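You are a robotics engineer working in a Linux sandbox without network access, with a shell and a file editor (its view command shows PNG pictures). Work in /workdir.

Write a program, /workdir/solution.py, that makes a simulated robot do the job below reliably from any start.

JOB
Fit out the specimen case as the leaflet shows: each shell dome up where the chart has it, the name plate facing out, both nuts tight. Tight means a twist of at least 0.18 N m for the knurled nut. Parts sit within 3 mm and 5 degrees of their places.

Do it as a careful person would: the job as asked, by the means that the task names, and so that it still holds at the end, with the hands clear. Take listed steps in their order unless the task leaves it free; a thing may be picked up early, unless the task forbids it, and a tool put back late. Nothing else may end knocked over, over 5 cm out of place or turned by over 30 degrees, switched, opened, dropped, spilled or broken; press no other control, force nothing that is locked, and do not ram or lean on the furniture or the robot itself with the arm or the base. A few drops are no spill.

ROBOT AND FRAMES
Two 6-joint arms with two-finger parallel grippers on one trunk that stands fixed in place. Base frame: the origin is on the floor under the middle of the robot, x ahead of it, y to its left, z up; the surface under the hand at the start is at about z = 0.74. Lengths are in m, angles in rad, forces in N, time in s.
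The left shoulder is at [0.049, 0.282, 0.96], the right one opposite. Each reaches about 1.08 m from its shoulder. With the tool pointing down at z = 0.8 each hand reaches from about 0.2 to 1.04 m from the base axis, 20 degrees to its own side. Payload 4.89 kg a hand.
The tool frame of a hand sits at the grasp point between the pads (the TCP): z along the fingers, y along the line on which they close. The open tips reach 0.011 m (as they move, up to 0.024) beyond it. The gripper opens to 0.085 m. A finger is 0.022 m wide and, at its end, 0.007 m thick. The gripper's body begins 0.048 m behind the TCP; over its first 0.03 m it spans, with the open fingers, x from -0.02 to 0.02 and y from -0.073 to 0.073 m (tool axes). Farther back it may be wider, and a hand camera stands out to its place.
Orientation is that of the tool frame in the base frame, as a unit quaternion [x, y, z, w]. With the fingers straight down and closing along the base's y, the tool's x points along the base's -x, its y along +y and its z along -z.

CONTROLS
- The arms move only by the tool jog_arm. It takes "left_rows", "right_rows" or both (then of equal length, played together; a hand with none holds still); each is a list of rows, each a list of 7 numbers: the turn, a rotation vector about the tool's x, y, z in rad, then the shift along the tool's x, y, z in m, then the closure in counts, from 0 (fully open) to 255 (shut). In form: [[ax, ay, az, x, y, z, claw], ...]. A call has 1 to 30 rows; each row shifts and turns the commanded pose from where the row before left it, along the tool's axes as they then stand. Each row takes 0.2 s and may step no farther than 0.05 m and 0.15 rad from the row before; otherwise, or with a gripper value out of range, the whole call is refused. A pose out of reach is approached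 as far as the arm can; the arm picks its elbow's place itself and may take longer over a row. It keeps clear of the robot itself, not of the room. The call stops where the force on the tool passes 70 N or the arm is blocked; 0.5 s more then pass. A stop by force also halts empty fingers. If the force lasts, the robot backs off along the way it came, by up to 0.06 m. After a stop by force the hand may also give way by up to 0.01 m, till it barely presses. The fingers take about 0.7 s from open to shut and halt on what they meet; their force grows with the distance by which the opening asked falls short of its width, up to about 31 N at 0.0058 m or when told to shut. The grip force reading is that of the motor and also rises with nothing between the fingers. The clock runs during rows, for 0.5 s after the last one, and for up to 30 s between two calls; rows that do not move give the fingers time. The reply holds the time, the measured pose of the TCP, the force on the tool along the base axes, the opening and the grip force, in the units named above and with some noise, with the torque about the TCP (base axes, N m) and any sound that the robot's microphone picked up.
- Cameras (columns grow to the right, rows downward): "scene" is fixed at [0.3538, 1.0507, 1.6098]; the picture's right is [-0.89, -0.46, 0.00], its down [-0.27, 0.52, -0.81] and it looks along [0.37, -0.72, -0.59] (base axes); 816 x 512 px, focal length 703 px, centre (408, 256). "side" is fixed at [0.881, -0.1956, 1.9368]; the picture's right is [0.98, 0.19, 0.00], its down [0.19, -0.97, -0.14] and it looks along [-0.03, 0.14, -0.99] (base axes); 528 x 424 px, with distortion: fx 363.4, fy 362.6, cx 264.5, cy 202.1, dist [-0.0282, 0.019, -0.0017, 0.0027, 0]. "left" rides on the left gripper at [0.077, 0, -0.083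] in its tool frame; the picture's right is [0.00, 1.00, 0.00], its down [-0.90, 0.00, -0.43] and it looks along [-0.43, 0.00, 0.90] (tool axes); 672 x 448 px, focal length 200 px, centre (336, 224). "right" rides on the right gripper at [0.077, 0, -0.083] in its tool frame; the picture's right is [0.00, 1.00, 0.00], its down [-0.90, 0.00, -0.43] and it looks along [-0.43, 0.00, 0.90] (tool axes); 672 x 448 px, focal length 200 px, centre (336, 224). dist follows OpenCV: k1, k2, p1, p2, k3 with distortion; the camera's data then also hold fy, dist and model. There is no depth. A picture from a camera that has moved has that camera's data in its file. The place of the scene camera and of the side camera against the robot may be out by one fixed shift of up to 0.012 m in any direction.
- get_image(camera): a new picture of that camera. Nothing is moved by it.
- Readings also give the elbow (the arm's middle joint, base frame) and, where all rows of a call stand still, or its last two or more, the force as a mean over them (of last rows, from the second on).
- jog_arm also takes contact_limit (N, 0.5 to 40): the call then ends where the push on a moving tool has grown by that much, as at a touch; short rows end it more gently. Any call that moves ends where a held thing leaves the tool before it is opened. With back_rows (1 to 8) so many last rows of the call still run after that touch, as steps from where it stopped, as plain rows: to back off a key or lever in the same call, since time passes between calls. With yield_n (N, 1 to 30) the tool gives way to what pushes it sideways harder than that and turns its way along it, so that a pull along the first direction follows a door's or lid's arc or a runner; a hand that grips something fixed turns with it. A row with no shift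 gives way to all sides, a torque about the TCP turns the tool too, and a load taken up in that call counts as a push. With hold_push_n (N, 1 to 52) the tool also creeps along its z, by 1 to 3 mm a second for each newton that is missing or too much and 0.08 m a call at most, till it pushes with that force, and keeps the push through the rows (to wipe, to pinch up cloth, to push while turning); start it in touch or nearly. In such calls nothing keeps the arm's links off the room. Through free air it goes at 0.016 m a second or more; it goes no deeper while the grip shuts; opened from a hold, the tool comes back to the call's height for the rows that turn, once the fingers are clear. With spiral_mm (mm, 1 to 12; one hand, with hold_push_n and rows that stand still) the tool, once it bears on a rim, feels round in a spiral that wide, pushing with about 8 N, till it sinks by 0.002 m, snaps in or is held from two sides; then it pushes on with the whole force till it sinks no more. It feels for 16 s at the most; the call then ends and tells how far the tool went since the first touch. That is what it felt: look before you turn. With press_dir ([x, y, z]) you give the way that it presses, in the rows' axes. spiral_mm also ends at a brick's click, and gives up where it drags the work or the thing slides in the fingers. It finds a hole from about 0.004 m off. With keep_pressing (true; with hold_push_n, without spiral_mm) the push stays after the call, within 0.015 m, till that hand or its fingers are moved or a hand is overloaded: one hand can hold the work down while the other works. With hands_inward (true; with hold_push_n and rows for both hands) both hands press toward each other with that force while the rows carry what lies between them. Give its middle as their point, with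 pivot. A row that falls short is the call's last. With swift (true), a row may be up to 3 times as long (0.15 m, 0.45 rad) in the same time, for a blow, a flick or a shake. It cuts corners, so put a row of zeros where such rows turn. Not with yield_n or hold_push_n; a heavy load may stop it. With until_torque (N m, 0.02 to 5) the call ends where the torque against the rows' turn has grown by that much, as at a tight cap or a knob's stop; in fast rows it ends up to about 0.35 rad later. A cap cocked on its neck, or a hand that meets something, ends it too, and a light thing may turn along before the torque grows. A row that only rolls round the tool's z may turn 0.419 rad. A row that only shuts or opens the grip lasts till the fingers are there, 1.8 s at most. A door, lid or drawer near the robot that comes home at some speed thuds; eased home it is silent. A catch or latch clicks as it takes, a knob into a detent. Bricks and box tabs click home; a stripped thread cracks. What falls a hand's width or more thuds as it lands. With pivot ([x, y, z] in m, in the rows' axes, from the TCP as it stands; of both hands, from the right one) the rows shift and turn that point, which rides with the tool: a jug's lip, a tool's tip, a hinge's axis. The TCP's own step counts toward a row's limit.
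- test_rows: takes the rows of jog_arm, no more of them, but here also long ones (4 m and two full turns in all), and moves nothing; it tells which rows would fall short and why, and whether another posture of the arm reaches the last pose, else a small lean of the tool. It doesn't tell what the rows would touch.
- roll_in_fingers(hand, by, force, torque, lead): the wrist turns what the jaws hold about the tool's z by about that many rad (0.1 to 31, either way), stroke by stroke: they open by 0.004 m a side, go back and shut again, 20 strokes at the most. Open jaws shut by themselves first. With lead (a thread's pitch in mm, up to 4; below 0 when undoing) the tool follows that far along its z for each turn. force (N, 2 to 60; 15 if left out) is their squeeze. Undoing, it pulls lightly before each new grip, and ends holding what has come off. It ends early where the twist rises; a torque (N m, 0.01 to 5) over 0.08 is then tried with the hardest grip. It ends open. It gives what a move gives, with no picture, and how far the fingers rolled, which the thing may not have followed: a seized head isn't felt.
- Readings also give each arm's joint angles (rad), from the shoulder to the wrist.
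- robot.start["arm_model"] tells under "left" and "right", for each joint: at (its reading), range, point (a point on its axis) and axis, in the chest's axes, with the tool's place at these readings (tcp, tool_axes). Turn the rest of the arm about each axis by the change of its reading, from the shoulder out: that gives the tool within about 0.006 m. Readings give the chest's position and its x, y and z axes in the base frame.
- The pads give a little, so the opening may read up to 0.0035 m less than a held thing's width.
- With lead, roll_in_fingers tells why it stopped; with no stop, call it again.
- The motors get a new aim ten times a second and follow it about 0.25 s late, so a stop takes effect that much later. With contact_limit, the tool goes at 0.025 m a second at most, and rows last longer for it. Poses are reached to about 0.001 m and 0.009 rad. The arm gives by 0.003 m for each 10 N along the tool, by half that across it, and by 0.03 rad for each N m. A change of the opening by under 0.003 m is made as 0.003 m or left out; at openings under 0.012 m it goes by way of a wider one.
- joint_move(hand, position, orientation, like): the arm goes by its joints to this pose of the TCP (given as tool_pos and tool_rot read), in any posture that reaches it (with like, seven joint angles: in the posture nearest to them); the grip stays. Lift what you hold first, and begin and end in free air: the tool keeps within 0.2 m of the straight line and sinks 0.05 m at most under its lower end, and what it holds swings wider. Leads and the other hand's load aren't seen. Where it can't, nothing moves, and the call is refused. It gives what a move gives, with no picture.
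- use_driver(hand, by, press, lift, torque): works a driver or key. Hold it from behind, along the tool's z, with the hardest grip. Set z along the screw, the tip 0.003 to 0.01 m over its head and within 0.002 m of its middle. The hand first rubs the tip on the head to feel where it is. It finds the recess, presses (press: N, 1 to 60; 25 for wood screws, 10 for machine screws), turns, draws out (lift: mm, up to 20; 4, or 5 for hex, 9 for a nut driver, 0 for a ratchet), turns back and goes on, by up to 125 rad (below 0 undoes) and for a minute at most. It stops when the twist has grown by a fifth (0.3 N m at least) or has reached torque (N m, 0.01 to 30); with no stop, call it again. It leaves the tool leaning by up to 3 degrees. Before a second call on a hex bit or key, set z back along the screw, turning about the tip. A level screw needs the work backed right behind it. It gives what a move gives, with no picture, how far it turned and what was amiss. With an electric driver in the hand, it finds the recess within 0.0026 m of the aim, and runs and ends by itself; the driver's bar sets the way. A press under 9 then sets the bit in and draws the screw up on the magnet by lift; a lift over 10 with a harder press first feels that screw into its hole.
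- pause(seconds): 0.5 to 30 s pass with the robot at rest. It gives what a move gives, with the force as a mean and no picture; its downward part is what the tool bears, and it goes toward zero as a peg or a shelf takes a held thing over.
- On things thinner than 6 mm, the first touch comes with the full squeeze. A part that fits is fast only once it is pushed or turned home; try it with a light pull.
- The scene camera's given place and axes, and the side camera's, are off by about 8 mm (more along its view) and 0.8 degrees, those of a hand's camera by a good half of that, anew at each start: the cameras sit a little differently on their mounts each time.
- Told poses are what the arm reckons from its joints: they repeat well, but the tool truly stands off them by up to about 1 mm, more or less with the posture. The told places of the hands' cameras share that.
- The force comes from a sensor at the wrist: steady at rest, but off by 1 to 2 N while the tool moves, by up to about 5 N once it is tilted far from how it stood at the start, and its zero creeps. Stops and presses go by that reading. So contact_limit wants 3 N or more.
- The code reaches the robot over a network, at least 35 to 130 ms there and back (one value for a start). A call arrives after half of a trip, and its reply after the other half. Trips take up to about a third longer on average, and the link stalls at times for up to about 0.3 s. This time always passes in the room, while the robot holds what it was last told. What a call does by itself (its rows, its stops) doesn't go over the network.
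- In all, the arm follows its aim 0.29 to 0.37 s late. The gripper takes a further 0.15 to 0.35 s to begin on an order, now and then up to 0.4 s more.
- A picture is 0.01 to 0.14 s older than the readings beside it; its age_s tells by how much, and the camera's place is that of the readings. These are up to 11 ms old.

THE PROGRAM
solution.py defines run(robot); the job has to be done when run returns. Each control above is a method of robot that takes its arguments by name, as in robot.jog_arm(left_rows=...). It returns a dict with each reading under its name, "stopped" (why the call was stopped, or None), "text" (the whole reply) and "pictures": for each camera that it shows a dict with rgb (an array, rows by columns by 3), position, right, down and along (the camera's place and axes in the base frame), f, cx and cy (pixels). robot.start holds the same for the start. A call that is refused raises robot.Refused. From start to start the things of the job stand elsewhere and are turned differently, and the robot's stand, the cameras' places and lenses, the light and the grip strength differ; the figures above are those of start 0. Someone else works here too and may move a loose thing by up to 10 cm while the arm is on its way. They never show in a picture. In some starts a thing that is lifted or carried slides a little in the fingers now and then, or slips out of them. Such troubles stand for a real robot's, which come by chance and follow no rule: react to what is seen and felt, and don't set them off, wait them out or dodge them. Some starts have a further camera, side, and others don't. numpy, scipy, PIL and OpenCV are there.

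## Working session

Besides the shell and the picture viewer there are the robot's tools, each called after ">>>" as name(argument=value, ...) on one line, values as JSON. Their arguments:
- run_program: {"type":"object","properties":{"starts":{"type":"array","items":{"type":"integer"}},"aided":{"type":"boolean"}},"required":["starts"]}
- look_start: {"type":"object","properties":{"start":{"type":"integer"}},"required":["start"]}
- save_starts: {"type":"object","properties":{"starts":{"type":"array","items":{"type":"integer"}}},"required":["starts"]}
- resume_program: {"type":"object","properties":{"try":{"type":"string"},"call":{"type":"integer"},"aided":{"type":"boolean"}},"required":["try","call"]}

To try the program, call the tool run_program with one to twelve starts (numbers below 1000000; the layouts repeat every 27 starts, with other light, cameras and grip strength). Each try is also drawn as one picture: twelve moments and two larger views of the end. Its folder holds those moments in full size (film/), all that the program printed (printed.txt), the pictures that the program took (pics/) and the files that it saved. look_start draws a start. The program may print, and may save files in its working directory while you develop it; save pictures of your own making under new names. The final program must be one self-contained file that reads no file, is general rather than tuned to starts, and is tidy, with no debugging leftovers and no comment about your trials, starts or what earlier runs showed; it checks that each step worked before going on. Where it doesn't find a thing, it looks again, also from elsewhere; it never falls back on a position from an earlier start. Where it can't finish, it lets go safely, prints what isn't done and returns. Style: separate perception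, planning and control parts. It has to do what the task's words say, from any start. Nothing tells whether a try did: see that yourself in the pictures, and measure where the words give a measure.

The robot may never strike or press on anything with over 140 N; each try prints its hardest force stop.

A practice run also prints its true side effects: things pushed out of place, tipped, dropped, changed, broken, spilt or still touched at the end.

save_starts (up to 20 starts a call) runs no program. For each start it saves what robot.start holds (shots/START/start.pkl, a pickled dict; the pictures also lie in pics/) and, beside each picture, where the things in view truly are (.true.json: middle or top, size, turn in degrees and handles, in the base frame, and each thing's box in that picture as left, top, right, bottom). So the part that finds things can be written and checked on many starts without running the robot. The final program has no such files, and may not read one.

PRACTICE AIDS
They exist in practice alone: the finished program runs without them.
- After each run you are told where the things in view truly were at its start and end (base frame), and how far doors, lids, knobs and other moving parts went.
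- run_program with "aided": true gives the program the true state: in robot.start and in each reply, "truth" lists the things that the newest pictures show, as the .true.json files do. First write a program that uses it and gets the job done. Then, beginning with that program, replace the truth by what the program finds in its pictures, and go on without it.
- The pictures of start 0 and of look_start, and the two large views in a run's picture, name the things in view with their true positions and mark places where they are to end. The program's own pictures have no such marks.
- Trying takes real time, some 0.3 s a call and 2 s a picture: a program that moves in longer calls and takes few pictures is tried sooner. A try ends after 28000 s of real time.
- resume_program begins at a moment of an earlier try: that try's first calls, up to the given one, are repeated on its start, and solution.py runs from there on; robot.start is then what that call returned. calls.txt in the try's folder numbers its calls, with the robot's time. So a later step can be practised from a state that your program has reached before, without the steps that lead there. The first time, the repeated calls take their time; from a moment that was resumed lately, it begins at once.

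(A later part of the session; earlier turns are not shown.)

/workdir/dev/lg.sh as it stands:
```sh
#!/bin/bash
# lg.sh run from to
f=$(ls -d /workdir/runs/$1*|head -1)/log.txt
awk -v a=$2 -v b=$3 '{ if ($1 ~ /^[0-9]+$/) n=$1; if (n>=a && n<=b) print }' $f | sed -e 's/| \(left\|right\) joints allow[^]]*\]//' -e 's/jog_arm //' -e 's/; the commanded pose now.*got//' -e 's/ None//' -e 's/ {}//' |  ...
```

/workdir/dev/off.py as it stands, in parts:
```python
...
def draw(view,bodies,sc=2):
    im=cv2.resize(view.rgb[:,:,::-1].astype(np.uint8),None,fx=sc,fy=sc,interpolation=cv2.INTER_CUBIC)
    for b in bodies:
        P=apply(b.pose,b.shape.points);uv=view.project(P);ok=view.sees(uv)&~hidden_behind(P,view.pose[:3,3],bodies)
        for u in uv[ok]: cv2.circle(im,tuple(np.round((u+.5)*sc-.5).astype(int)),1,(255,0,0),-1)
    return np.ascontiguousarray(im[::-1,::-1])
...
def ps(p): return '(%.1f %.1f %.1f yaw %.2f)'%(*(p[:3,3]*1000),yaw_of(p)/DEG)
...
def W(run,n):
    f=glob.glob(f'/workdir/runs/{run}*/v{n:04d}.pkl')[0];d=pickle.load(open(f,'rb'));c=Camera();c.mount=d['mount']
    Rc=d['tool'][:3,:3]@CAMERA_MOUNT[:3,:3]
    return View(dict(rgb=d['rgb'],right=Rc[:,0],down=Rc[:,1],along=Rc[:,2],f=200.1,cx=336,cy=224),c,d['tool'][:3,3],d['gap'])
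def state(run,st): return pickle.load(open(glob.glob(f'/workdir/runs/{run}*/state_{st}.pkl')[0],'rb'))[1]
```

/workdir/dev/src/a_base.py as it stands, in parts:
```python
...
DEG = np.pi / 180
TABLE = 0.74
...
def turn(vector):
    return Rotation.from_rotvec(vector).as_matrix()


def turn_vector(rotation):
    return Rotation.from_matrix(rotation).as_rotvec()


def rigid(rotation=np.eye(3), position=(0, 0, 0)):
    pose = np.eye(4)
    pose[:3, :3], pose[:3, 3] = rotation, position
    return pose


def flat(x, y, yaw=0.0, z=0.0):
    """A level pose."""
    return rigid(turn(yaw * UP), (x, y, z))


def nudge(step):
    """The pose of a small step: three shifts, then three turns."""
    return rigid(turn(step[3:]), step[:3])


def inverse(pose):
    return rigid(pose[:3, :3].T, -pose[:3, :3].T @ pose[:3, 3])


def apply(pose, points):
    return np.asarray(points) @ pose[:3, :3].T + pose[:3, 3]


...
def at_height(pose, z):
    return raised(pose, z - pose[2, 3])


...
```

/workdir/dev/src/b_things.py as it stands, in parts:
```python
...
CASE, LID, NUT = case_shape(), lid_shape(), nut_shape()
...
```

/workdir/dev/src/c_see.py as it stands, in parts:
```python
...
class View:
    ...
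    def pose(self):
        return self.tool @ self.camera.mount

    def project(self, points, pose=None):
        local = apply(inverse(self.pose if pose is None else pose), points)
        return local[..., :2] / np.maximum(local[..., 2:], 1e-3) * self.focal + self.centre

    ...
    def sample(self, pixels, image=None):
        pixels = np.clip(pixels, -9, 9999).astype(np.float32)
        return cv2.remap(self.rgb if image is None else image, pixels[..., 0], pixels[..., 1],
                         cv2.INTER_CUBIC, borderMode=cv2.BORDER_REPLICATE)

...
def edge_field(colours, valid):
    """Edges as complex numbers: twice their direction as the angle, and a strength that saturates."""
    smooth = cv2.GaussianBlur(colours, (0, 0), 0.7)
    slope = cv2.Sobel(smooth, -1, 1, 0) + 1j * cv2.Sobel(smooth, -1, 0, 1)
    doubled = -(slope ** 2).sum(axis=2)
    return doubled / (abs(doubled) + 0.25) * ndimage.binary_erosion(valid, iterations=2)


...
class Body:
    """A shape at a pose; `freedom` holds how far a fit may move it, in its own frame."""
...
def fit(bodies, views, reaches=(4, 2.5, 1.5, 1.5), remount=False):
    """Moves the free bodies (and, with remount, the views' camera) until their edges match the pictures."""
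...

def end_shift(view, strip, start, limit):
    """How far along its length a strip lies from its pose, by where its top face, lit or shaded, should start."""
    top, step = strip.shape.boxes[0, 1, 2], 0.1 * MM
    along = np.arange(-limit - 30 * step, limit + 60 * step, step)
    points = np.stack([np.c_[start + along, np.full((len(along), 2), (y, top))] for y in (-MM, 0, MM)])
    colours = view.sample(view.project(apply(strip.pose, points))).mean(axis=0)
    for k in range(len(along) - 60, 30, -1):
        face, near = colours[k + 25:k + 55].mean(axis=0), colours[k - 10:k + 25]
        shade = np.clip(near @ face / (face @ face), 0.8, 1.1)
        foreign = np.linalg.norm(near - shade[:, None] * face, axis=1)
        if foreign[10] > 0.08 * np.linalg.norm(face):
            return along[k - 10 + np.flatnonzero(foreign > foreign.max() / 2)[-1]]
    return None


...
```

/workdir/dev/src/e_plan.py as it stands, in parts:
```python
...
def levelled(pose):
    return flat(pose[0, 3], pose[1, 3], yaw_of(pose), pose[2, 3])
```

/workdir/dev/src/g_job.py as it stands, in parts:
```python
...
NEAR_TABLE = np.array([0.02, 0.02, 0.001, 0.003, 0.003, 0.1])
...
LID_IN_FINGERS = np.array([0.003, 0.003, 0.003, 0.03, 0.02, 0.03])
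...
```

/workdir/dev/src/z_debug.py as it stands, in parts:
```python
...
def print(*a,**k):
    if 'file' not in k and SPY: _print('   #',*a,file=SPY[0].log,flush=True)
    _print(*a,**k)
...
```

```bash
cd /workdir/dev/src; cat g_job.py
```

```text
# ======================================================================================
# The job
# ======================================================================================

NEAR_TABLE = np.array([0.02, 0.02, 0.001, 0.003, 0.003, 0.1])
PLATE_IN_FINGERS = np.array([0.003, 0.001, 0.002, 0, 0.02, 0.01])
LID_IN_FINGERS = np.array([0.003, 0.003, 0.003, 0.03, 0.02, 0.03])
STRIP_IN_FINGERS = np.array([0, 0.001, 0, 0, 0, 0.01])


class Job:
    def __init__(self, robot):
        self.robot = robot
        self.left, self.right = Hand(robot, "left"), Hand(robot, "right")
        self.case = self.case_start = self.lid = self.rack = None
        self.in_rack, self.seated, self.pieces = [], [], {}

    # ---- Shared steps

    def park(self, hand):
        pose = tool_pose(0.56, 0.5 * SIDES[hand.side], 0.98)
        if distance(hand.aim, pose) > 0.01:
            hand.opening = OPEN
            hand.travel(pose)

    def take_turn(self, hand):
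        """Gets the other hand out of the way."""
        self.park(self.left if hand is self.right else self.right)
        return hand

    def look_from(self, hand, pose):
        hand.opening = OPEN
        hand.travel(pulled_in(hand.side, pose))
        return hand.look()

    def search(self, pattern, shape, name, blank=()):
        """Looks for the case or the lid, from one place after another."""
        for x, y in ((0.82, -0.08), (0.74, -0.2), (0.8, 0.06), (0.8, -0.35)):
            view = self.look_from(self.right, tool_pose(x, y, 0.98))
            pose, score = find_pattern(pattern, [view], -90 * DEG, blank)
            if score > 0.5:
                return Body(shape, pose, ON_TABLE), view
        raise Trouble(f"the {name} wasn't found")

    def refit(self, body, pattern, view, others=()):
        """Finds the case or the lid again, near where it was or farther off."""
        start, body.freedom = body.pose, NEAR_TABLE
        for radius in (0, 0.33):
            if radius:
                yaws = yaw_of(start) + np.arange(-20, 20.1, 1.5) * DEG
                body.pose, _ = slide_pattern(pattern, [view], Grid.around(start, radius, 2 * MM), yaws,
                                             ground=start[2, 3])
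            fit([body, *others], [view], (6, 4, 2.5, 1.5, 1.5))
            if body.support > 0.6 and body.seen > 40:
                body.pose = at_height(levelled(body.pose), start[2, 3])
                return
        body.pose = start
        raise Trouble("a large part is not where it was")

    # ---- Getting to know the table

    def survey(self):
        self.take_turn(self.right)
        rough, first = self.search(CASE_PATTERN, CASE, "case")
        x, y = rough.pose[:2, 3]
        stations = ((-0.11, -0.32, 0.97, 0), (-0.12, -0.05, 0.89, 0), (-0.13, -0.06, 0.92, -80), (-0.13, 0.02, 0.92, 80))
        views = [first] + [self.look_from(self.right, tool_pose(x + dx, y + dy, z, yaw * DEG))
                           for dx, dy, z, yaw in stations]
        self.case = calibrate(views, rough.pose)
        if self.case.support < 0.7:
            raise Trouble("the right camera could not be calibrated")
        if not holder_shows(views, self.case.pose):
            self.case.pose = self.case.pose @ flat(0, 0, np.pi)
        self.case_start = self.case.pose

        self.lid = Body(LID, find_pattern(LID_PATTERN, views[:1], -90 * DEG, [self.case])[0], ON_TABLE)
        self.refit(self.lid, LID_PATTERN, views[0])
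        self.rack, score = find_pattern(RACK_PATTERN, views[:3], 0, [self.case])
        if score < 0.5:
            raise Trouble("the rack wasn't found")
        self.in_rack = ([Body(LONG_DIVIDER, self.rack @ RACK_LONG, ON_TABLE / 5)]
                        + [Body(SHORT_DIVIDER, self.rack @ pose, ON_TABLE / 5) for pose in RACK_SHORTS]
                        + [Body(PLATE, self.rack @ RACK_PLATE, ON_TABLE / 5)])
        fit(self.in_rack, views[:2], (2.5, 2, 1.5))

        self.take_turn(self.left)
        stations = ((-0.11, 0.34, 0.97, 0), (-0.12, 0.12, 0.9, 0), (-0.14, 0.12, 0.92, -80), (-0.14, 0.14, 0.92, 70))
        views = [self.look_from(self.left, tool_pose(x + dx, y + dy, z, yaw * DEG)) for dx, dy, z, yaw in stations]
        if calibrate(views, self.case.pose).support < 0.7:
            raise Trouble("the left camera could not be calibrated")

    # ---- The lid and the case change places, so that the hands can work upright on the case

    def grip_lid(self, target):
        hand = self.right
        self.refit(self.lid, LID_PATTERN, self.look_from(hand, look_pose("right", self.lid.pose, 0.19)))
        grip = first_in_reach("right", knob_grips(), [self.lid.pose, target], 0.05)
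        if grip is None:
            raise Trouble("the lid is out of reach")
        hand.opening = 0.04
        hand.travel(raised(self.lid.pose @ grip, 0.025))
        hand.settle(raised(self.lid.pose @ grip, 0.025), 0.5 * MM)
        hand.touch(self.lid.pose @ grip)
        hand.set_opening(0)
        if not 0.018 < hand.gap < 0.025:
            raise Trouble("the knob of the lid was missed")
        return inverse(self.lid.pose) @ hand.pose

    def drag_case(self, target):
        hand = self.left
        start, target = squared(self.case.pose), squared(target)
        grip = first_in_reach("left", wall_grips(), [start, target], 0.03)
        if grip is None:
            raise Trouble("the case is out of reach")
        hand.opening = 0.03
        hand.travel(raised(start @ grip, 0.03))
        if hand.touch(start @ grip) > 3 * MM:
            raise Trouble("the fingers met the wall of the case")
        hand.set_opening(0)
        if not 0.007 < hand.gap < 0.015:
            raise Trouble("the wall of the case was missed")
        hand.move(target @ grip, step=0.01, contact_limit=12)
        self.case.pose = at_height(levelled(hand.pose @ inverse(grip) @ inverse(start) @ self.case.pose), TABLE)
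        hand.set_opening(0.03)
        hand.go(raised(hand.aim, 0.04))
        self.refit(self.case, CASE_PATTERN,
                   self.look_from(hand, look_pose("left", shifted(self.case.pose, (0, 0.1, 0)), 0.2)))

    def bring_case_near(self):
        hand = self.take_turn(self.right)
        grip = self.grip_lid(self.case.pose)
        work = self.lid.pose
        hand.go(raised(work @ grip, 0.066), shifted(work @ grip, (0.02, -0.22, 0.066)), step=0.02)
        self.drag_case(work)
        self.park(self.left)
        parking = lid_parking(self.case_start, self.case.pose)
        print("work", ps(work), "case", ps(self.case.pose), "parking", ps(parking))
        hand.go(pulled_in("right", raised(parking @ grip, 0.066)), raised(parking @ grip, 0.008), step=0.02)
        hand.touch(raised(parking @ grip, -0.004), 3)
        hand.set_opening(0.04)
        hand.go(raised(hand.aim, 0.03))
        self.lid.pose = parking

    def recalibrate(self, hand):
        """Finds the case at its new place, and sharpens the calibration with pictures from close by."""
        self.take_turn(hand)
        side = SIDES[hand.side]
        stations = ((0.08 * side, 0.2, 0), (0.04 * side, 0.16, -85 * side), (-0.06 * side, 0.17, 0), (0, 0.16, 85 * side))
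        views = [self.look_from(hand, look_pose(hand.side, shifted(self.case.pose, (0, dy, 0)), height, yaw * DEG))
                 for dy, height, yaw in stations]
        self.refit(self.case, CASE_PATTERN, views[0])
        self.case.freedom = ON_TABLE
        fit([self.case], views, (4, 2.5, 1.5, 1.5), remount=True)
        print(ms(hand.camera), self.case.support)
        if self.case.support < 0.7:
            raise Trouble(f"the {hand.side} camera could not be calibrated")

    def recal(self):
        self.recalibrate(self.left)
        self.recalibrate(self.right)

    # ---- Dividers and name plate

    def take_strip(self, strip, grip):
        hand = self.right
        grip_pose = strip.pose @ grip
        view = self.look_from(hand, look_pose("right", strip.pose @ flat(-0.03, 0), 0.175, tool_yaw(grip_pose)))
        fit(self.in_rack, [view], (3, 2, 1.5, 1.5))
        print("rack fit", ps(strip.pose), strip.support)
        if strip.support < 0.55:
            raise Trouble("a part is not in its place in the rack")
        grip_pose = strip.pose @ grip
        hand.opening = 0.018
        hand.travel(raised(grip_pose, 0.022))
        if hand.touch(grip_pose, step=0.004) > 2 * MM:
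            raise Trouble("the fingers met a part from above")
        hand.grasp(4.5 * MM, 2 * MM)
        self.in_rack.remove(strip)
        taken = inverse(hand.pose) @ strip.pose
        hand.go(raised(hand.aim, 0.015), step=0.008)
        return taken

    def line_up(self, hand, part, in_hand, seat, landmark, tolerance):
        """Corrects the hand until a picture shows the part in line with the seat, a pose in the case."""
        for _ in range(4):
            hand.check_hold()
            view = hand.look()
            part.pose = view.tool @ in_hand
            self.refit(self.case, CASE_PATTERN, view, [part, *self.seated])
            if landmark:
                part.pose = part.pose @ flat(end_shift(view, part, landmark, 12 * MM) or 0, 0)
            in_hand, place = inverse(view.tool) @ part.pose, self.case.pose @ seat
            off = inverse(place) @ part.pose
            print("case", ps(self.case.pose), round(self.case.support, 2), "part", ps(inverse(place) @ part.pose), round(part.support, 2), part.seen, "grip", ps(inverse(in_hand)))
            if abs(off[:2, 3]).max() < tolerance and abs(yaw_of(off)) < tolerance / 0.12:
                break
            correction = at_height(place, 0) @ inverse(at_height(levelled(part.pose), 0))
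            hand.go(correction @ view.tool)
        return in_hand

    def seat_divider(self, divider, in_hand, seat, landmark):
        """Rests the divider on the walls, which sets it level in the fingers, and then rubs it into its slots."""
        hand, rim = self.right, CASE_TOP - CASE_FLOOR
        beside = seat @ flat(0, 9 * MM)
        hand.carry(raised(self.case.pose @ beside @ inverse(in_hand), rim + 0.012), in_hand)
        divider.freedom = STRIP_IN_FINGERS
        in_hand = self.line_up(hand, divider, in_hand, beside, landmark, 1.5 * MM)
        if not hand.touch(raised(hand.aim, -0.022), 6):
            raise Trouble("a divider didn't come to rest on the walls")
        in_hand = inverse(hand.pose) @ at_height(levelled(hand.pose @ in_hand), TABLE + CASE_TOP)
        above = raised(self.case.pose @ seat @ inverse(in_hand), rim + 0.004)
        hand.go(raised(hand.aim, 0.004), above, step=0.005)
        in_hand = self.line_up(hand, divider, in_hand, seat, landmark, 0.7 * MM)
        hand.go(raised(hand.aim, -0.0055), step=0.003)
        for _ in range(3):
            hand.go(*spiral(hand.aim, 2.2 * MM, 3 * MM))
            hand.touch(at_height(hand.aim, above[2, 3] - rim - 0.008), 8, 0.004)
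            left = (hand.pose @ in_hand)[2, 3] - TABLE - CASE_FLOOR
            print("left", round(left / MM, 1), "grip", ps(inverse(self.case.pose @ seat) @ hand.pose))
            if left < 4 * MM:
                hand.set_opening(0.016)
                hand.go(raised(hand.aim, 0.04))
                self.seated.append(Body(divider.shape, self.case.pose @ seat))
                return
        raise Trouble("a divider didn't go down into its slots")

    def fit_long(self):
        seat = inverse(self.case.pose) @ squared(self.case.pose @ SEAT_LONG, 90 * DEG)
        divider = self.in_rack[0]
        self.seat_divider(divider, self.take_strip(divider, grip_at(0, 0, 9 * MM, 0, 0, 5 * MM)), seat, -94 * MM)

    def fit_shorts(self):
        for seat in sorted(SEAT_SHORTS, key=lambda seat: -(self.case.pose @ seat)[1, 3]):
            seat = inverse(self.case.pose) @ squared(self.case.pose @ seat, 0)
            divider = self.in_rack[0]
            self.seat_divider(divider, self.take_strip(divider, grip_at(17 * MM, 0, 9 * MM, 0, 0, 5 * MM)), seat, -72.5 * MM)

    # ---- Shells and nuts

    def obstacles(self, but=None):
        return ([Body(CASE_BULK, self.case.pose), Body(LID_BULK, self.lid.pose), Body(RACK_BULK, self.rack)]
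                + [Body(piece.bulk, pose) for piece, pose in self.pieces.items() if piece is not but])

    def in_case(self, pose):
        return (abs((inverse(self.case.pose) @ pose)[:2, 3]) < CASE_HALF).all()

    def survey_shells(self):
        hand = self.take_turn(self.left)
        y = self.case.pose[1, 3]
        views = [self.look_from(hand, tool_pose(x, y + dy, z)) for x, dy, z in ((0.88, 0.2, 0.92), (0.86, 0.45, 0.95), (0.74, 0.36, 0.92))]
        found = find_shells(views, list(SHELLS.values()), self.obstacles())
        for name, (pose, score) in found.items():
            print(name, ps(pose), round(score, 2))
            self.pieces[SHELLS[name]] = pose

    def sight(self, hand, piece):
        """Finds a piece exactly, from straight above."""
        for _ in range(3):
            rough = self.pieces[piece]
            lean = least_lean(hand.side, rough)
            view = self.look_from(hand, look_pose(hand.side, rough, 0.165 + 0.03 * (lean > 0), 0, lean))
            if self.in_case(rough):
                self.refit(self.case, CASE_PATTERN, view, self.seated)
            pose, score = locate_piece(view, piece, rough, 0.02)
            print("sight", piece.name, ps(pose), round(score, 2), "in case", ps(inverse(self.case.pose) @ pose))
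            self.pieces[piece] = pose
            if distance(pose, rough) < 0.012:
                return pose
        raise Trouble(f"the {piece.name} wasn't found")

    def take_piece(self, hand, piece, yaws=None):
        pose = self.pieces[piece]
        grip, width = piece_grip(hand.side, piece, pose, self.obstacles(piece), yaws)
        hand.opening = width + (0.004 if self.in_case(pose) else 0.012)
        spare = tip_reach(width) - tip_reach(hand.opening)
        hand.travel(raised(grip, 0.045 if self.in_case(pose) else 0.03))
        short = hand.touch(raised(grip, -spare - 0.004), 3)
        print("take", piece.name, "width", round(width / MM, 1), "short", round(short / MM, 1), "yaw", round(tool_yaw(grip) / DEG))
        if short > 0.009:
            raise Trouble(f"the fingers met something beside the {piece.name}")
        hand.go(raised(hand.aim, spare + 0.0012))
        hand.grasp(width, 0.02)
        print("gap", hand.gap)
        return inverse(hand.pose) @ pose

    def put_piece(self, hand, piece, in_hand, pose, height=0.0):
        """Lowers what the hand holds until it bears, or to that height, and lets go."""
        short = hand.touch(raised(pose, height or -0.004), 3)
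        print("put", round(short / MM, 1), hand.gap)
        self.pieces[piece] = at_height(levelled(hand.pose @ in_hand), (pose @ in_hand)[2, 3])
        hand.set_opening(hand.gap + 0.0045)
        hand.go(raised(hand.aim, 0.035), step=0.01)

    def relay(self, hand, piece, other):
        """Brings a piece to where the other hand, which may be the same, can take it upright."""
        spot = free_spot({hand.side, other.side}, self.pieces[piece], self.obstacles(piece))
        in_hand = self.take_piece(hand, piece)
        pose = shifted(hand.pose, spot[:3, 3] - self.pieces[piece][:3, 3])
        hand.carry(raised(pose, 0.012), in_hand)
        self.put_piece(hand, piece, in_hand, pose)

    def hands_for(self, piece, place):
        """The hand that takes the piece where it lies, and the hand that puts it in its place."""
        hands = (self.left, self.right)
        costs = {(taker, putter): least_lean(taker.side, self.pieces[piece]) + 9 * least_lean(putter.side, place)
                 + 0.01 * (taker is not putter) + 0.001 * (taker.aim[2, 3] > 0.97) for taker in hands for putter in hands}
        return min(costs, key=costs.get)

    def place_shell(self, shell):
        seat = cell_seat(shell.name)
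        for attempt in range(5):
            hand, putter = self.hands_for(shell, self.case.pose @ seat)
            pose = self.sight(self.take_turn(hand), shell)
            off = inverse(self.case.pose @ seat) @ pose
            if np.hypot(*off[:2, 3]) < 2.2 * MM and (not shell.oblong or abs(wrap(yaw_of(off), np.pi)) < 4 * DEG):
                return
            if self.in_case(pose):
                return
            if hand is not putter or least_lean(hand.side, pose):
                self.relay(hand, shell, putter)
                continue
            diagonals = yaw_of(self.case.pose) + np.array([DIAGONAL, -DIAGONAL])
            in_hand = self.take_piece(hand, shell, diagonals if self.in_case(pose) and not shell.oblong else None)
            place = self.case.pose @ seat
            yaw = tool_yaw(place @ inverse(in_hand)) if shell.oblong else min(diagonals, key=lambda d: abs(wrap(d, np.pi) - tool_yaw(hand.aim)))
            hand.carry(raised(tool_for(place, in_hand, yaw), 0.04), in_hand)
            self.refit(self.case, CASE_PATTERN, hand.look(), self.seated)
            goal = tool_for(self.case.pose @ seat, in_hand, yaw + yaw_of(inverse(place) @ self.case.pose @ seat))
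            hand.go(raised(goal, 0.04))
            self.put_piece(hand, shell, in_hand, goal, release_height(shell))

    def place_shells(self):
        for shell in sorted(SHELLS.values(), key=lambda shell: (self.case.pose @ cell_seat(shell.name))[1, 3]):
            self.place_shell(shell)

    # ---- Name plate, lid and nuts

    def fit_plate(self):
        hand, plate = self.take_turn(self.right), self.in_rack[0]
        in_hand = self.take_strip(plate, grip_at(0, 0, PLATE_HEIGHT - 7 * MM, 0, 0, 4 * MM))
        outside = SEAT_PLATE @ flat(0, -3 * MM)
        hand.carry(raised(self.case.pose @ outside @ inverse(in_hand), 0.038), in_hand)
        plate.freedom = PLATE_IN_FINGERS
        in_hand = self.line_up(hand, plate, in_hand, outside, None, 0.7 * MM)
        seat = self.case.pose @ SEAT_PLATE
        print("lower", hand.touch(raised(hand.aim, -0.015), 3))
        hand.go(shifted(hand.aim, seat[:3, 1] * 3.7 * MM), step=0.002)
        print("lower", hand.touch(raised(hand.aim, -0.006), 3, 0.001))
        hand.go(*[shifted(hand.aim, seat[:3, :3] @ (x * MM, 0, -z * MM)) for x, z in ((2.5, 0.7), (-2.5, 1.5), (0, 2))], step=0.0008)
        print("lower", hand.touch(raised(hand.aim, -0.008), 3, 0.001))
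        print("plate", ps(inverse(seat) @ hand.pose @ in_hand), "tips", hand.pose[2, 3] - TABLE - tip_reach(0))
        hand.go(raised(hand.aim, 0.001))
        hand.set_opening(0.015)
        probe = seat @ grip_at(0, 8 * MM, PLATE_HEIGHT, 0, 0, 0.015)
        hand.go(raised(hand.aim, 0.018), raised(probe, 0.022))
        print("probe", hand.touch(raised(probe, -0.004), 3))
        hand.go(raised(hand.aim, 0.04))

    def fit_lid(self):
        hand = self.take_turn(self.right)
        seat = inverse(self.case.pose) @ squared(self.case.pose @ SEAT_LID)
        in_hand = inverse(self.grip_lid(self.case.pose @ seat))
        hand.go(pulled_in("right", raised(hand.aim, 0.02)), step=0.01)
        hand.carry(raised(self.case.pose @ seat @ inverse(in_hand), STUD_TOP - CASE_TOP + 0.006), in_hand)
        self.lid.freedom = LID_IN_FINGERS
        in_hand = self.line_up(hand, self.lid, in_hand, seat, None, 0.7 * MM)
        print("lid", np.round(turn_vector(self.lid.pose[:3, :3]), 4))
        print("lower", hand.touch(raised(hand.aim, -0.0075), 3, 0.001))
        hand.go(*spiral(hand.aim, 2.2 * MM, 2 * MM))
        print("lower", hand.touch(raised(hand.aim, -0.02), 8))
        print("lid", ps(inverse(self.case.pose @ seat) @ hand.pose @ in_hand))
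        hand.set_opening(0.04)
        hand.go(raised(hand.aim, 0.03))
        self.lid.pose = self.case.pose @ seat

    def survey_nuts(self):
        hand = self.take_turn(self.right)
        y = self.rack[1, 3]
        views = [self.look_from(hand, tool_pose(x, y + dy, z)) for x, dy, z in ((0.74, -0.1, 0.93), (0.88, -0.28, 0.95), (0.74, -0.3, 0.93))]
        for nut, pose in zip(NUTS, find_nuts(views, self.obstacles())):
            print(nut.name, ps(pose))
            self.pieces[nut] = pose

    def mark(self):
        pass
```

```bash
cd /workdir/dev; ./lg.sh 023 346 380 260; ls ../runs/023*/ | tr '\n' ' '
```

```text
346 right 2 t 623.1 [0.6091, -0.0172, 0.8396] [0.736, 0.677, 0.0, 0.0] F [0.3, 0.6, -0.2] M [-0.07, 0.05, -0.02] gap 0.0147 0.0 
   # DONE fit_plate call 346 case (682.7 -23.2 740.0 yaw -94.44)
347 right 14 t 627.3 [0.8945, -0.0767, 0.8463] [0.004, 1.0, 0.0, -0.002] F [0.2, 0.1, 0.0] M [-0.01, 0.04, 0.0] gap 0.0848 0.0 
348 get_image right
349 right 3 t 629.2 [0.88, -0.0496, 0.7963] [0.001, 1.0, 0.001, -0.002] F [0.1, 0.4, 0.3] M [-0.04, 0.02, 0.01] gap 0.0395 0.1 
350 right 1 t 630.1 [0.8802, -0.0501, 0.796] [0.001, 1.0, 0.001, -0.001] F [-0.1, 0.4, 0.8] M [-0.05, -0.02, 0.01] gap 0.0395 0.1 
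351 right 3 t 631.3 [0.8797, -0.0494, 0.7956] [0.001, 1.0, 0.001, -0.001] F [-0.2, -0.4, 0.3] M [0.06, -0.04, -0.01] gap 0.0395 0.1 
352 right 11 {'contact_limit': 4.0} t 634.1 [0.8792, -0.0495, 0.7708] [0.001, 1.0, 0.001, -0.001] F [0.4, -0.5, 0.8] M [0.07, 0.04, 0.0] gap 0.0395 0.1 
353 right 1 t 635.4 [0.8792, -0.0495, 0.7709] [0.001, 1.0, 0.002, -0.001] F [-0.3, 0.0, 1.7] M [0.11, 0.1, -0.09] gap 0.0227 30.9 
354 right 3 t 636.6 [0.8794, -0.0496, 0.7901] [0.001, 1.0, 0.001, -0.002] F [-0.1, 0.4, -3.5] M [-0.05, -0.01, -0.02] gap 0.0227 30.9 
355 right 14 t 640.1 [0.682, -0.0225, 0.8313] [0.043, 0.999, 0.001, -0.002] F [0.3, -0.3, -3.7] M [0.05, 0.04, 0.0] gap 0.0227 30.7 
356 get_image right
   # case (682.6 -21.4 740.0 yaw -94.59) 0.84 part (-0.4 -2.0 22.1 yaw 0.30) 0.47 207 grip (2.0 1.5 31.2 yaw -90.53)
357 right 1 t 641.0 [0.6836, -0.023, 0.8312] [0.047, 0.999, 0.001, -0.002] F [0.1, -0.2, -3.1] M [0.04, 0.02, 0.0] gap 0.0227 31.1 
358 get_image right
   # case (682.7 -21.6 740.0 yaw -94.56) 0.86 part (0.5 -1.2 22.0 yaw 0.09) 0.63 209 grip (1.3 2.4 31.1 yaw -90.83)
359 right 1 t 642.0 [0.6846, -0.0226, 0.831] [0.046, 0.999, 0.001, -0.002] F [-0.2, 0.6, -2.9] M [-0.09, 0.0, 0.0] gap 0.0227 30.7 
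360 get_image right
   # case (682.6 -21.6 740.0 yaw -94.58) 0.87 part (0.0 -0.8 22.1 yaw -0.00) 0.62 208 grip (1.1 3.2 30.8 yaw -90.71)
361 right 1 t 642.9 [0.6853, -0.0219, 0.831] [0.046, 0.999, 0.001, -0.002] F [0.0, 0.3, -2.9] M [-0.04, 0.01, -0.01] gap 0.0227 30.3 
362 get_image right
   # case (682.4 -21.3 740.0 yaw -94.57) 0.84 part (1.3 -0.6 23.2 yaw 0.03) 0.63 206 grip (-0.6 3.5 29.8 yaw -90.75)
363 right 1 t 643.9 [0.6863, -0.0209, 0.8312] [0.046, 0.999, 0.001, -0.002] F [0.8, -0.3, -2.7] M [0.04, 0.11, -0.01] gap 0.0227 31.0 
   # lid [-0.0104 -0.0095 -1.6501]
364 right 8 {'contact_limit': 3} t 646.1 [0.6862, -0.0208, 0.8246] [0.047, 0.999, -0.004, -0.002] F [-0.3, 0.8, -0.7] M [-0.32, -0.03, -0.01] gap 0.0227 31.1 
   # lower 0.0
365 right 28 t 652.3 [0.6845, -0.0199, 0.8225] [0.048, 0.999, -0.004, -0.001] F [2.0, 0.3, -1.3] M [-0.12, 0.06, -0.1] gap 0.0227 30.3 
366 right 13 t 655.6 [0.6862, -0.0203, 0.8225] [0.046, 0.999, 0.0, -0.002] F [-0.1, 0.6, -2.1] M [-0.15, -0.02, 0.01] gap 0.0227 30.9 
367 right 9 {'contact_limit': 8} t 657.1 [0.686, -0.0204, 0.819] [0.046, 0.999, -0.004, -0.002] F [0.1, 0.9, -0.7] M [-0.36, 0.04, -0.02] gap 0.0232 30.9 stopped in row 5 (right hand): the force on the tool changed by as much as was asked
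   # lower 0.017101635359926294
   # lid (0.0 -0.1 11.2 yaw 0.04)
368 right 1 t 658.4 [0.6861, -0.0205, 0.8189] [0.046, 0.999, 0.001, -0.002] F [0.1, -0.2, 0.3] M [0.02, 0.01, -0.01] gap 0.04 0.0 
369 right 1 t 659.2 [0.6863, -0.0205, 0.849] [0.046, 0.999, 0.001, -0.002] F [0.2, 0.2, 0.5] M [-0.03, 0.02, -0.03] gap 0.04 0.1 
   # DONE fit_lid call 369 case (682.4 -21.3 740.0 yaw -94.57)
370 right 12 t 662.8 [0.7394, -0.3863, 0.9284] [0.003, 1.0, 0.004, 0.0] F [0.2, 0.2, 0.2] M [-0.04, 0.03, -0.01] gap 0.0848 0.2 
371 get_image right
372 right 8 t 665.1 [0.8785, -0.5665, 0.9486] [0.003, 1.0, 0.002, 0.0] F [0.4, -0.2, 0.0] M [0.04, 0.06, -0.02] gap 0.0848 0.0 
373 get_image right
374 right 6 t 667.0 [0.7392, -0.5864, 0.9294] [0.003, 1.0, 0.001, 0.001] F [-0.1, 0.2, 0.3] M [-0.01, -0.02, 0.0] gap 0.0848 0.1 
375 get_image right
   # first nut (652.0 -356.5 740.0 yaw 0.00)
   # second nut (832.0 -562.0 740.0 yaw 0.00)
   # DONE survey_nuts call 375 case (682.4 -21.3 740.0 yaw -94.57)
calls.txt film film.png log.txt pics printed.txt solution.py state_fit_lid.pkl state_fit_plate.pkl state_place_shells.pkl state_survey_nuts.pkl state_survey_shells.pkl v0165.pkl v0167.pkl v0169.pkl v0171.pkl v0177.pkl v0183.pkl v0185.pkl v0195.pkl v0201.pkl v0207.pkl v0209.pkl v0215.pkl v0221.pkl v0223.pkl v0230.pkl v0236.pkl v0238.pkl v0244.pkl v0250.pkl v0252.pkl v0258.pkl v0264.pkl v0266.pkl v0272.pkl v0278.pkl v0280.pkl v0286.pkl v0292.pkl v0294.pkl v0300.pkl v0306.pkl v0308.pkl v0314.pkl v0320.pkl v0323.pkl v0329.pkl v0331.pkl v0333.pkl v0335.pkl v0348.pkl v0356.pkl v0358.pkl v0360.pkl v0362.pkl v0371.pkl v0373.pkl v0375.pkl 
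```

```bash
cd /workdir/dev; cat > t1.py <<'E'
exec(open('off.py').read())
st=state('023','fit_plate')
lid=Body(LID,st['lid'][2],NEAR_TABLE)
v=W('023',348)
print(ps(lid.pose))
fit([lid],[v],(6,4,2.5,1.5,1.5))
print(ps(lid.pose),lid.support,lid.seen,turn_vector(lid.pose[:3,:3]))
a=draw(v,[lid],2)
cv2.imwrite('../v/a.png',a)
E
python3 t1.py
```

```text
(880.0 -49.5 740.0 yaw -90.07)
(879.8 -49.3 739.7 yaw -90.03) 0.9051094890510949 274 [-5.31363989e-04 -7.22375103e-04 -1.57123416e+00]
```

View /workdir/v/a.png

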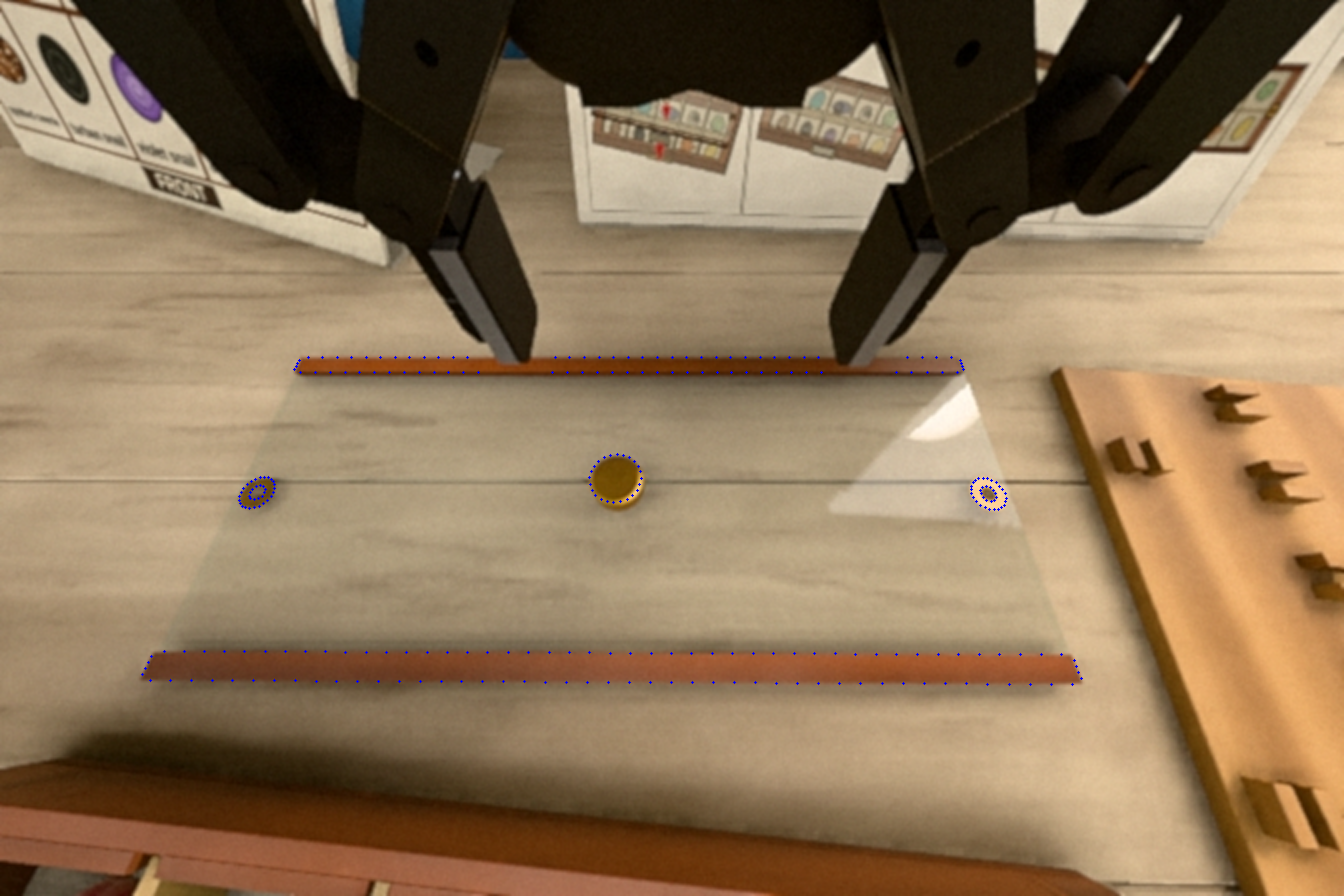

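```bash
cd /workdir/dev; cat > t1.py <<'E'
exec(open('off.py').read())
st=state('023','fit_plate')
v0=W('023',348)
lid=Body(LID,st['lid'][2],NEAR_TABLE);fit([lid],[v0],(6,4,2.5,1.5,1.5))
v=W('023',356)
hand=rigid(Rotation.from_quat([0.001, 1.0, 0.002, -0.001]).as_matrix(),[0.8792, -0.0495, 0.7709])
ih=inverse(hand)@at_height(levelled(lid.pose),TABLE)
res=[]
for dy in np.arange(-5,5.1,1):
  for tilt in (-3,-1.5,0,1.5,3):
    b=Body(LID,v.tool@ih@flat(0,0,dy*DEG)@rigid(position=(0,0,.015))@rigid(turn((tilt*DEG,0,0)))@rigid(position=(0,0,-.015)),LID_IN_FINGERS)
    fit([b],[v],(4,2.5,1.5,1.5))
    d=inverse(v.tool@ih)@b.pose
    res.append((b.support,dy,tilt,np.round(d[:3,3]*1000,1),np.round(turn_vector(d[:3,:3])/DEG,2),b))
res.sort(key=lambda r:-r[0])
for r in res[:8]: print(r[:-1])
a=draw(v,[res[0][-1]],2)
cv2.imwrite('../v/a.png',a)
E
python3 t1.py
```

```text
(np.float64(0.9326923076923077), np.float64(2.0), -1.5, array([ 0.2,  0.1, -2. ]), array([0.26, 0.32, 1.87]))
(np.float64(0.9134615384615384), np.float64(2.0), 0, array([ 0.3,  0.1, -2. ]), array([0.28, 0.33, 1.88]))
(np.float64(0.7836538461538461), np.float64(1.0), -1.5, array([ 0.3,  0. , -1.9]), array([0.19, 0.3 , 1.87]))
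(np.float64(0.7692307692307693), np.float64(1.0), 0, array([ 0.4,  0. , -1.8]), array([0.16, 0.29, 1.87]))
(np.float64(0.7081339712918661), np.float64(2.0), 1.5, array([ 0.1, -0.1, -0.7]), array([ 0.12, -0.17,  1.83]))
(np.float64(0.7047619047619048), np.float64(3.0), 3, array([ 0.1, -0.1, -0.4]), array([ 0.14, -0.25,  1.82]))
(np.float64(0.5904761904761905), np.float64(1.0), 3, array([0.6, 0.4, 1.2]), array([3.45, 0.27, 1.86]))
(np.float64(0.5774647887323944), np.float64(2.0), 3, array([ 0. ,  0.5, -0.1]), array([ 3.71, -0.29,  1.9 ]))
```

View /workdir/v/a.png

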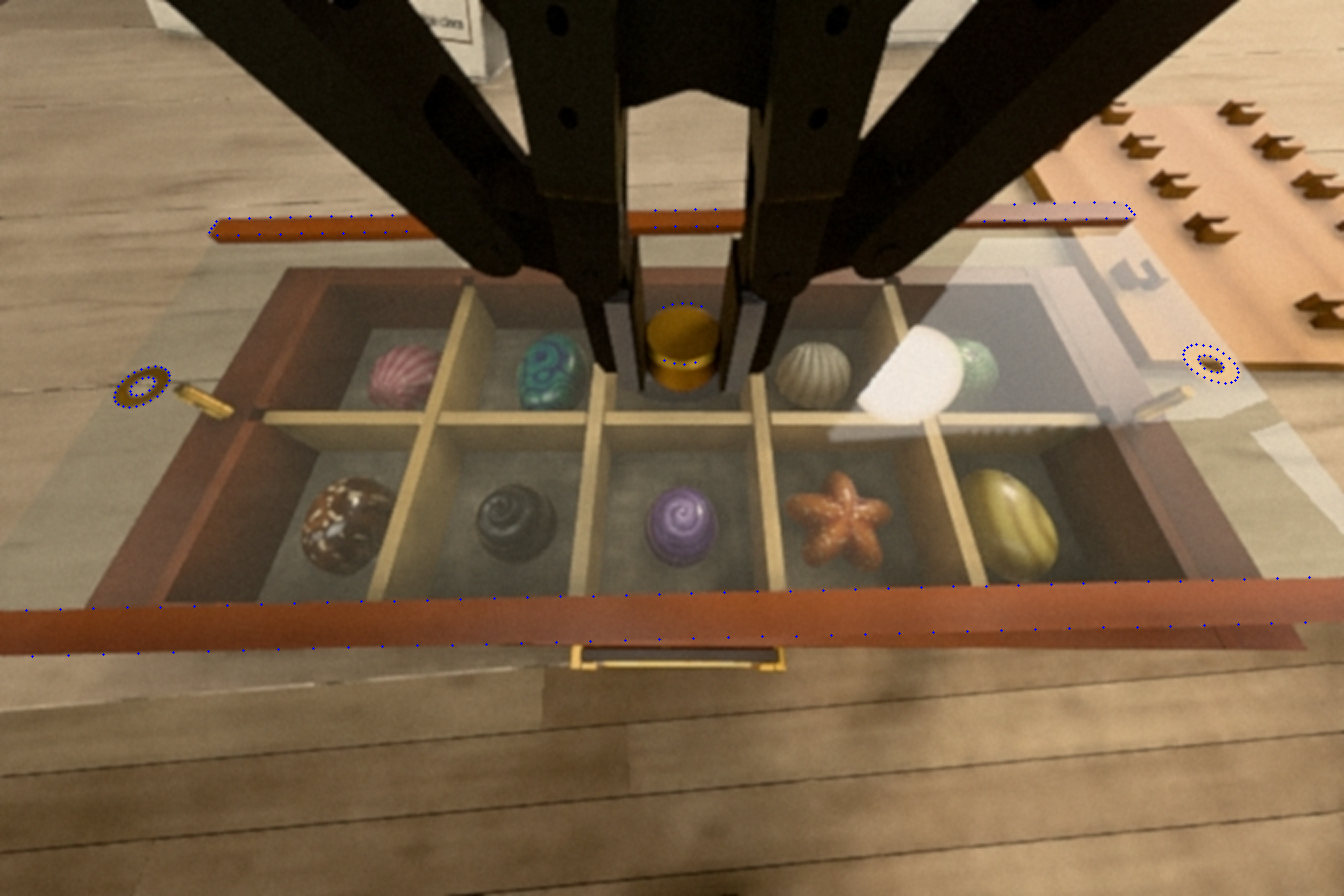

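```bash
cd /workdir/dev; python3 - <<'E'
import re
p='src/c_see.py';s=open(p).read()
s=s.replace('''def end_shift(view''','''def hunt(body, view, steps, centre=(0, 0, 0)):
    """Moves the body by the step, about that centre in its own frame, that best lays its edges on the picture's."""
    edges = edge_field(np.log(view.rgb + 8), view.clear)
    edges = cv2.GaussianBlur(np.dstack([edges.real, edges.imag]).astype(np.float32), (0, 0), 0.8)
    points = apply(body.pose, body.shape.points)
    along = view.project(points + body.shape.tangents @ body.pose[:3, :3].T * 1e-4) - view.project(points)
    doubled = 2 * np.arctan2(along[:, 1], along[:, 0])
    turns = Rotation.from_rotvec(steps[:, 3:]).as_matrix()
    moved = (body.shape.points - centre) @ turns.transpose(0, 2, 1) + centre + steps[:, None, :3]
    found = view.sample(view.project(apply(body.pose, moved)), edges)
    best = (found * np.c_[np.cos(doubled), np.sin(doubled)]).sum(axis=(1, 2)).argmax()
    body.pose = body.pose @ rigid(position=centre) @ nudge(steps[best]) @ rigid(position=-np.array(centre))


def steps_within(spans, counts):
    """All steps on a raster: three shifts and three turns, each to either side by its span."""
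    axes = [np.linspace(-span, span, count) if count > 1 else [0] for span, count in zip(spans, counts)]
    return np.stack(np.meshgrid(*axes), axis=-1).reshape(-1, 6)


def end_shift(view''')
open(p,'w').write(s)
E
cat > t1.py <<'E'
exec(open('off.py').read())
st=state('023','fit_plate')
v0=W('023',348)
lid=Body(LID,st['lid'][2],NEAR_TABLE);fit([lid],[v0],(6,4,2.5,1.5,1.5))
hand=rigid(Rotation.from_quat([0.001, 1.0, 0.002, -0.001]).as_matrix(),[0.8792, -0.0495, 0.7709])
ih=inverse(hand)@at_height(levelled(lid.pose),TABLE)
S=steps_within((0,.006,.006,6*DEG,0,9*DEG),(1,7,7,9,1,37))
for n in (356,358,360,362):
  v=W('023',n)
  for k in range(3):
    t=time.time()
    r=np.random.default_rng(k).uniform(-1,1,6)*(0.0005,.004,.004,4*DEG,0.005,6*DEG)
    b=Body(LID,v.tool@ih@nudge(r),LID_IN_FINGERS)
    hunt(b,v,S,(0,0,.017))
    fit([b],[v],(3,2,1.5,1.5))
    d=inverse(v.tool@ih)@b.pose
    print(n,round(b.support,2),np.round(d[:3,3]*1000,1),np.round(turn_vector(d[:3,:3])/DEG,2),time.time()-t)
E
python3 t1.py
```

```text
356 0.93 [ 0.2  0.1 -2. ] [0.25 0.32 1.87] 0.7413308620452881
356 0.93 [ 0.2  0.1 -2. ] [0.25 0.32 1.87] 0.3726234436035156
356 0.93 [ 0.2  0.1 -2. ] [0.26 0.32 1.87] 0.4018363952636719
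358 0.84 [ 0.2  0.1 -2. ] [0.26 0.31 1.87] 0.39703369140625
358 0.83 [ 0.2  0.1 -2. ] [0.27 0.32 1.88] 0.4040358066558838
358 0.61 [-2.  -2.7 -1. ] [ 0.9 -0.5  0.7] 0.5463056564331055
360 0.85 [ 0.2  0.1 -2. ] [0.25 0.32 1.87] 0.37638163566589355
360 0.58 [ 0.  -3.6 -1.4] [0.5  0.06 0.62] 0.3703789710998535
360 0.85 [ 0.2  0.1 -2. ] [0.25 0.32 1.87] 0.37375521659851074
362 0.89 [ 0.2  0.1 -2. ] [0.24 0.33 1.87] 0.4134867191314697
362 0.88 [ 0.2  0.1 -2. ] [0.22 0.32 1.87] 0.5556814670562744
362 0.88 [ 0.2  0.1 -2. ] [0.23 0.32 1.87] 0.3695201873779297
```

```bash
cd /workdir/dev; python3 - <<'E'
import re
p='src/c_see.py';s=open(p).read()
a=s.index('def hunt(');b=s.index('def steps_within')
s=s[:a]+'''def hunt(body, view, steps, centre):
    """Fits a body that may have slid: the likeliest of the steps, about that centre in its own frame, are tried."""
    edges = edge_field(np.log(view.rgb + 8), view.clear)
    edges = cv2.GaussianBlur(np.dstack([edges.real, edges.imag]).astype(np.float32), (0, 0), 1.2)
    points = apply(body.pose, body.shape.points)
    along = view.project(points + body.shape.tangents @ body.pose[:3, :3].T * 1e-4) - view.project(points)
    doubled = 2 * np.arctan2(along[:, 1], along[:, 0])
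    turns = Rotation.from_rotvec(steps[:, 3:]).as_matrix()
    moved = (body.shape.points - centre) @ turns.transpose(0, 2, 1) + centre + steps[:, None, :3]
    pixels = view.project(apply(body.pose, moved))
    merit = (view.sample(pixels, edges) * np.c_[np.cos(doubled), np.sin(doubled)]).sum(axis=(1, 2))
    pivot, trials = rigid(position=centre), [Body(body.shape, body.pose, body.freedom)]
    for _ in range(8):
        best = merit.argmax()
        trials.append(Body(body.shape, body.pose @ pivot @ nudge(steps[best]) @ inverse(pivot), body.freedom))
        merit[np.median(abs(pixels - pixels[best]).sum(axis=2), axis=1) < 2] = -np.inf
    for trial in trials:
        fit([trial], [view], (4, 2.5, 1.5, 1.5))
    best = max(trials, key=lambda trial: trial.support)
    body.pose, body.support, body.seen = best.pose, best.support, best.seen


'''+s[b:]
open(p,'w').write(s)
E
sed -i 's/^    fit(\[b\],\[v\],(3,2,1.5,1.5))$//; s/range(3)/range(8)/' t1.py; python3 t1.py
```

```text
356 0.93 [ 0.2  0.1 -2. ] [0.25 0.32 1.87] 1.7548415660858154
356 0.92 [ 0.2  0.1 -2. ] [0.26 0.32 1.88] 1.5270743370056152
356 0.93 [ 0.2  0.1 -2. ] [0.26 0.32 1.87] 1.5701322555541992
356 0.93 [ 0.2  0.1 -2. ] [0.26 0.32 1.87] 1.2948920726776123
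356 0.93 [ 0.2  0.1 -2. ] [0.25 0.32 1.87] 1.4099102020263672
356 0.93 [ 0.2  0.1 -2. ] [0.26 0.32 1.87] 1.4535748958587646
356 0.93 [ 0.2  0.1 -2. ] [0.25 0.32 1.87] 1.349243402481079
356 0.93 [ 0.2  0.1 -2. ] [0.26 0.32 1.87] 1.5195200443267822
358 0.84 [ 0.2  0.1 -2. ] [0.26 0.31 1.87] 1.5511417388916016
358 0.84 [ 0.3  0.1 -2. ] [0.29 0.32 1.88] 1.5844402313232422
358 0.84 [ 0.2  0.1 -2. ] [0.26 0.31 1.87] 1.3772339820861816
358 0.84 [ 0.2  0.1 -2. ] [0.26 0.32 1.88] 1.6153595447540283
358 0.84 [ 0.2  0.1 -2. ] [0.26 0.31 1.87] 1.6321208477020264
358 0.75 [ 0.8 -0.  -1.6] [0.01 0.29 1.89] 1.5971438884735107
358 0.84 [ 0.2  0.1 -2. ] [0.27 0.31 1.87] 1.391183614730835
358 0.84 [ 0.2  0.1 -2. ] [0.26 0.32 1.88] 1.5685267448425293
360 0.85 [ 0.2  0.1 -2. ] [0.24 0.32 1.87] 1.5410504341125488
360 0.85 [ 0.2  0.1 -2. ] [0.25 0.32 1.87] 1.5185227394104004
360 0.85 [ 0.2  0.1 -2. ] [0.24 0.32 1.87] 1.3907639980316162
360 0.85 [ 0.2  0.1 -2. ] [0.25 0.32 1.87] 1.520122766494751
360 0.85 [ 0.2  0.1 -2. ] [0.25 0.32 1.87] 1.562002420425415
360 0.63 [-0.6 -3.5  0. ] [ 0.51 -0.54  0.62] 1.383460283279419
360 0.85 [ 0.2  0.1 -2. ] [0.24 0.32 1.87] 1.5816082954406738
360 0.86 [ 0.2  0.1 -2. ] [0.25 0.32 1.87] 1.5126829147338867
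362 0.89 [ 0.2  0.1 -2. ] [0.23 0.33 1.87] 1.5550670623779297
362 0.89 [ 0.2  0.1 -2. ] [0.23 0.32 1.87] 1.4063937664031982
362 0.89 [ 0.2  0.1 -2. ] [0.23 0.33 1.87] 1.4973101615905762
362 0.89 [ 0.2  0.1 -2. ] [0.24 0.33 1.87] 1.5419535636901855
362 0.88 [ 0.2  0.1 -2. ] [0.23 0.33 1.87] 1.4487457275390625
362 0.77 [ 1.  -0.  -1.4] [-0.06  0.29  1.89] 1.420483112335205
362 0.89 [ 0.2  0.1 -2. ] [0.23 0.33 1.87] 1.5899951457977295
362 0.89 [ 0.2  0.1 -2. ] [0.23 0.33 1.87] 1.4967577457427979
```

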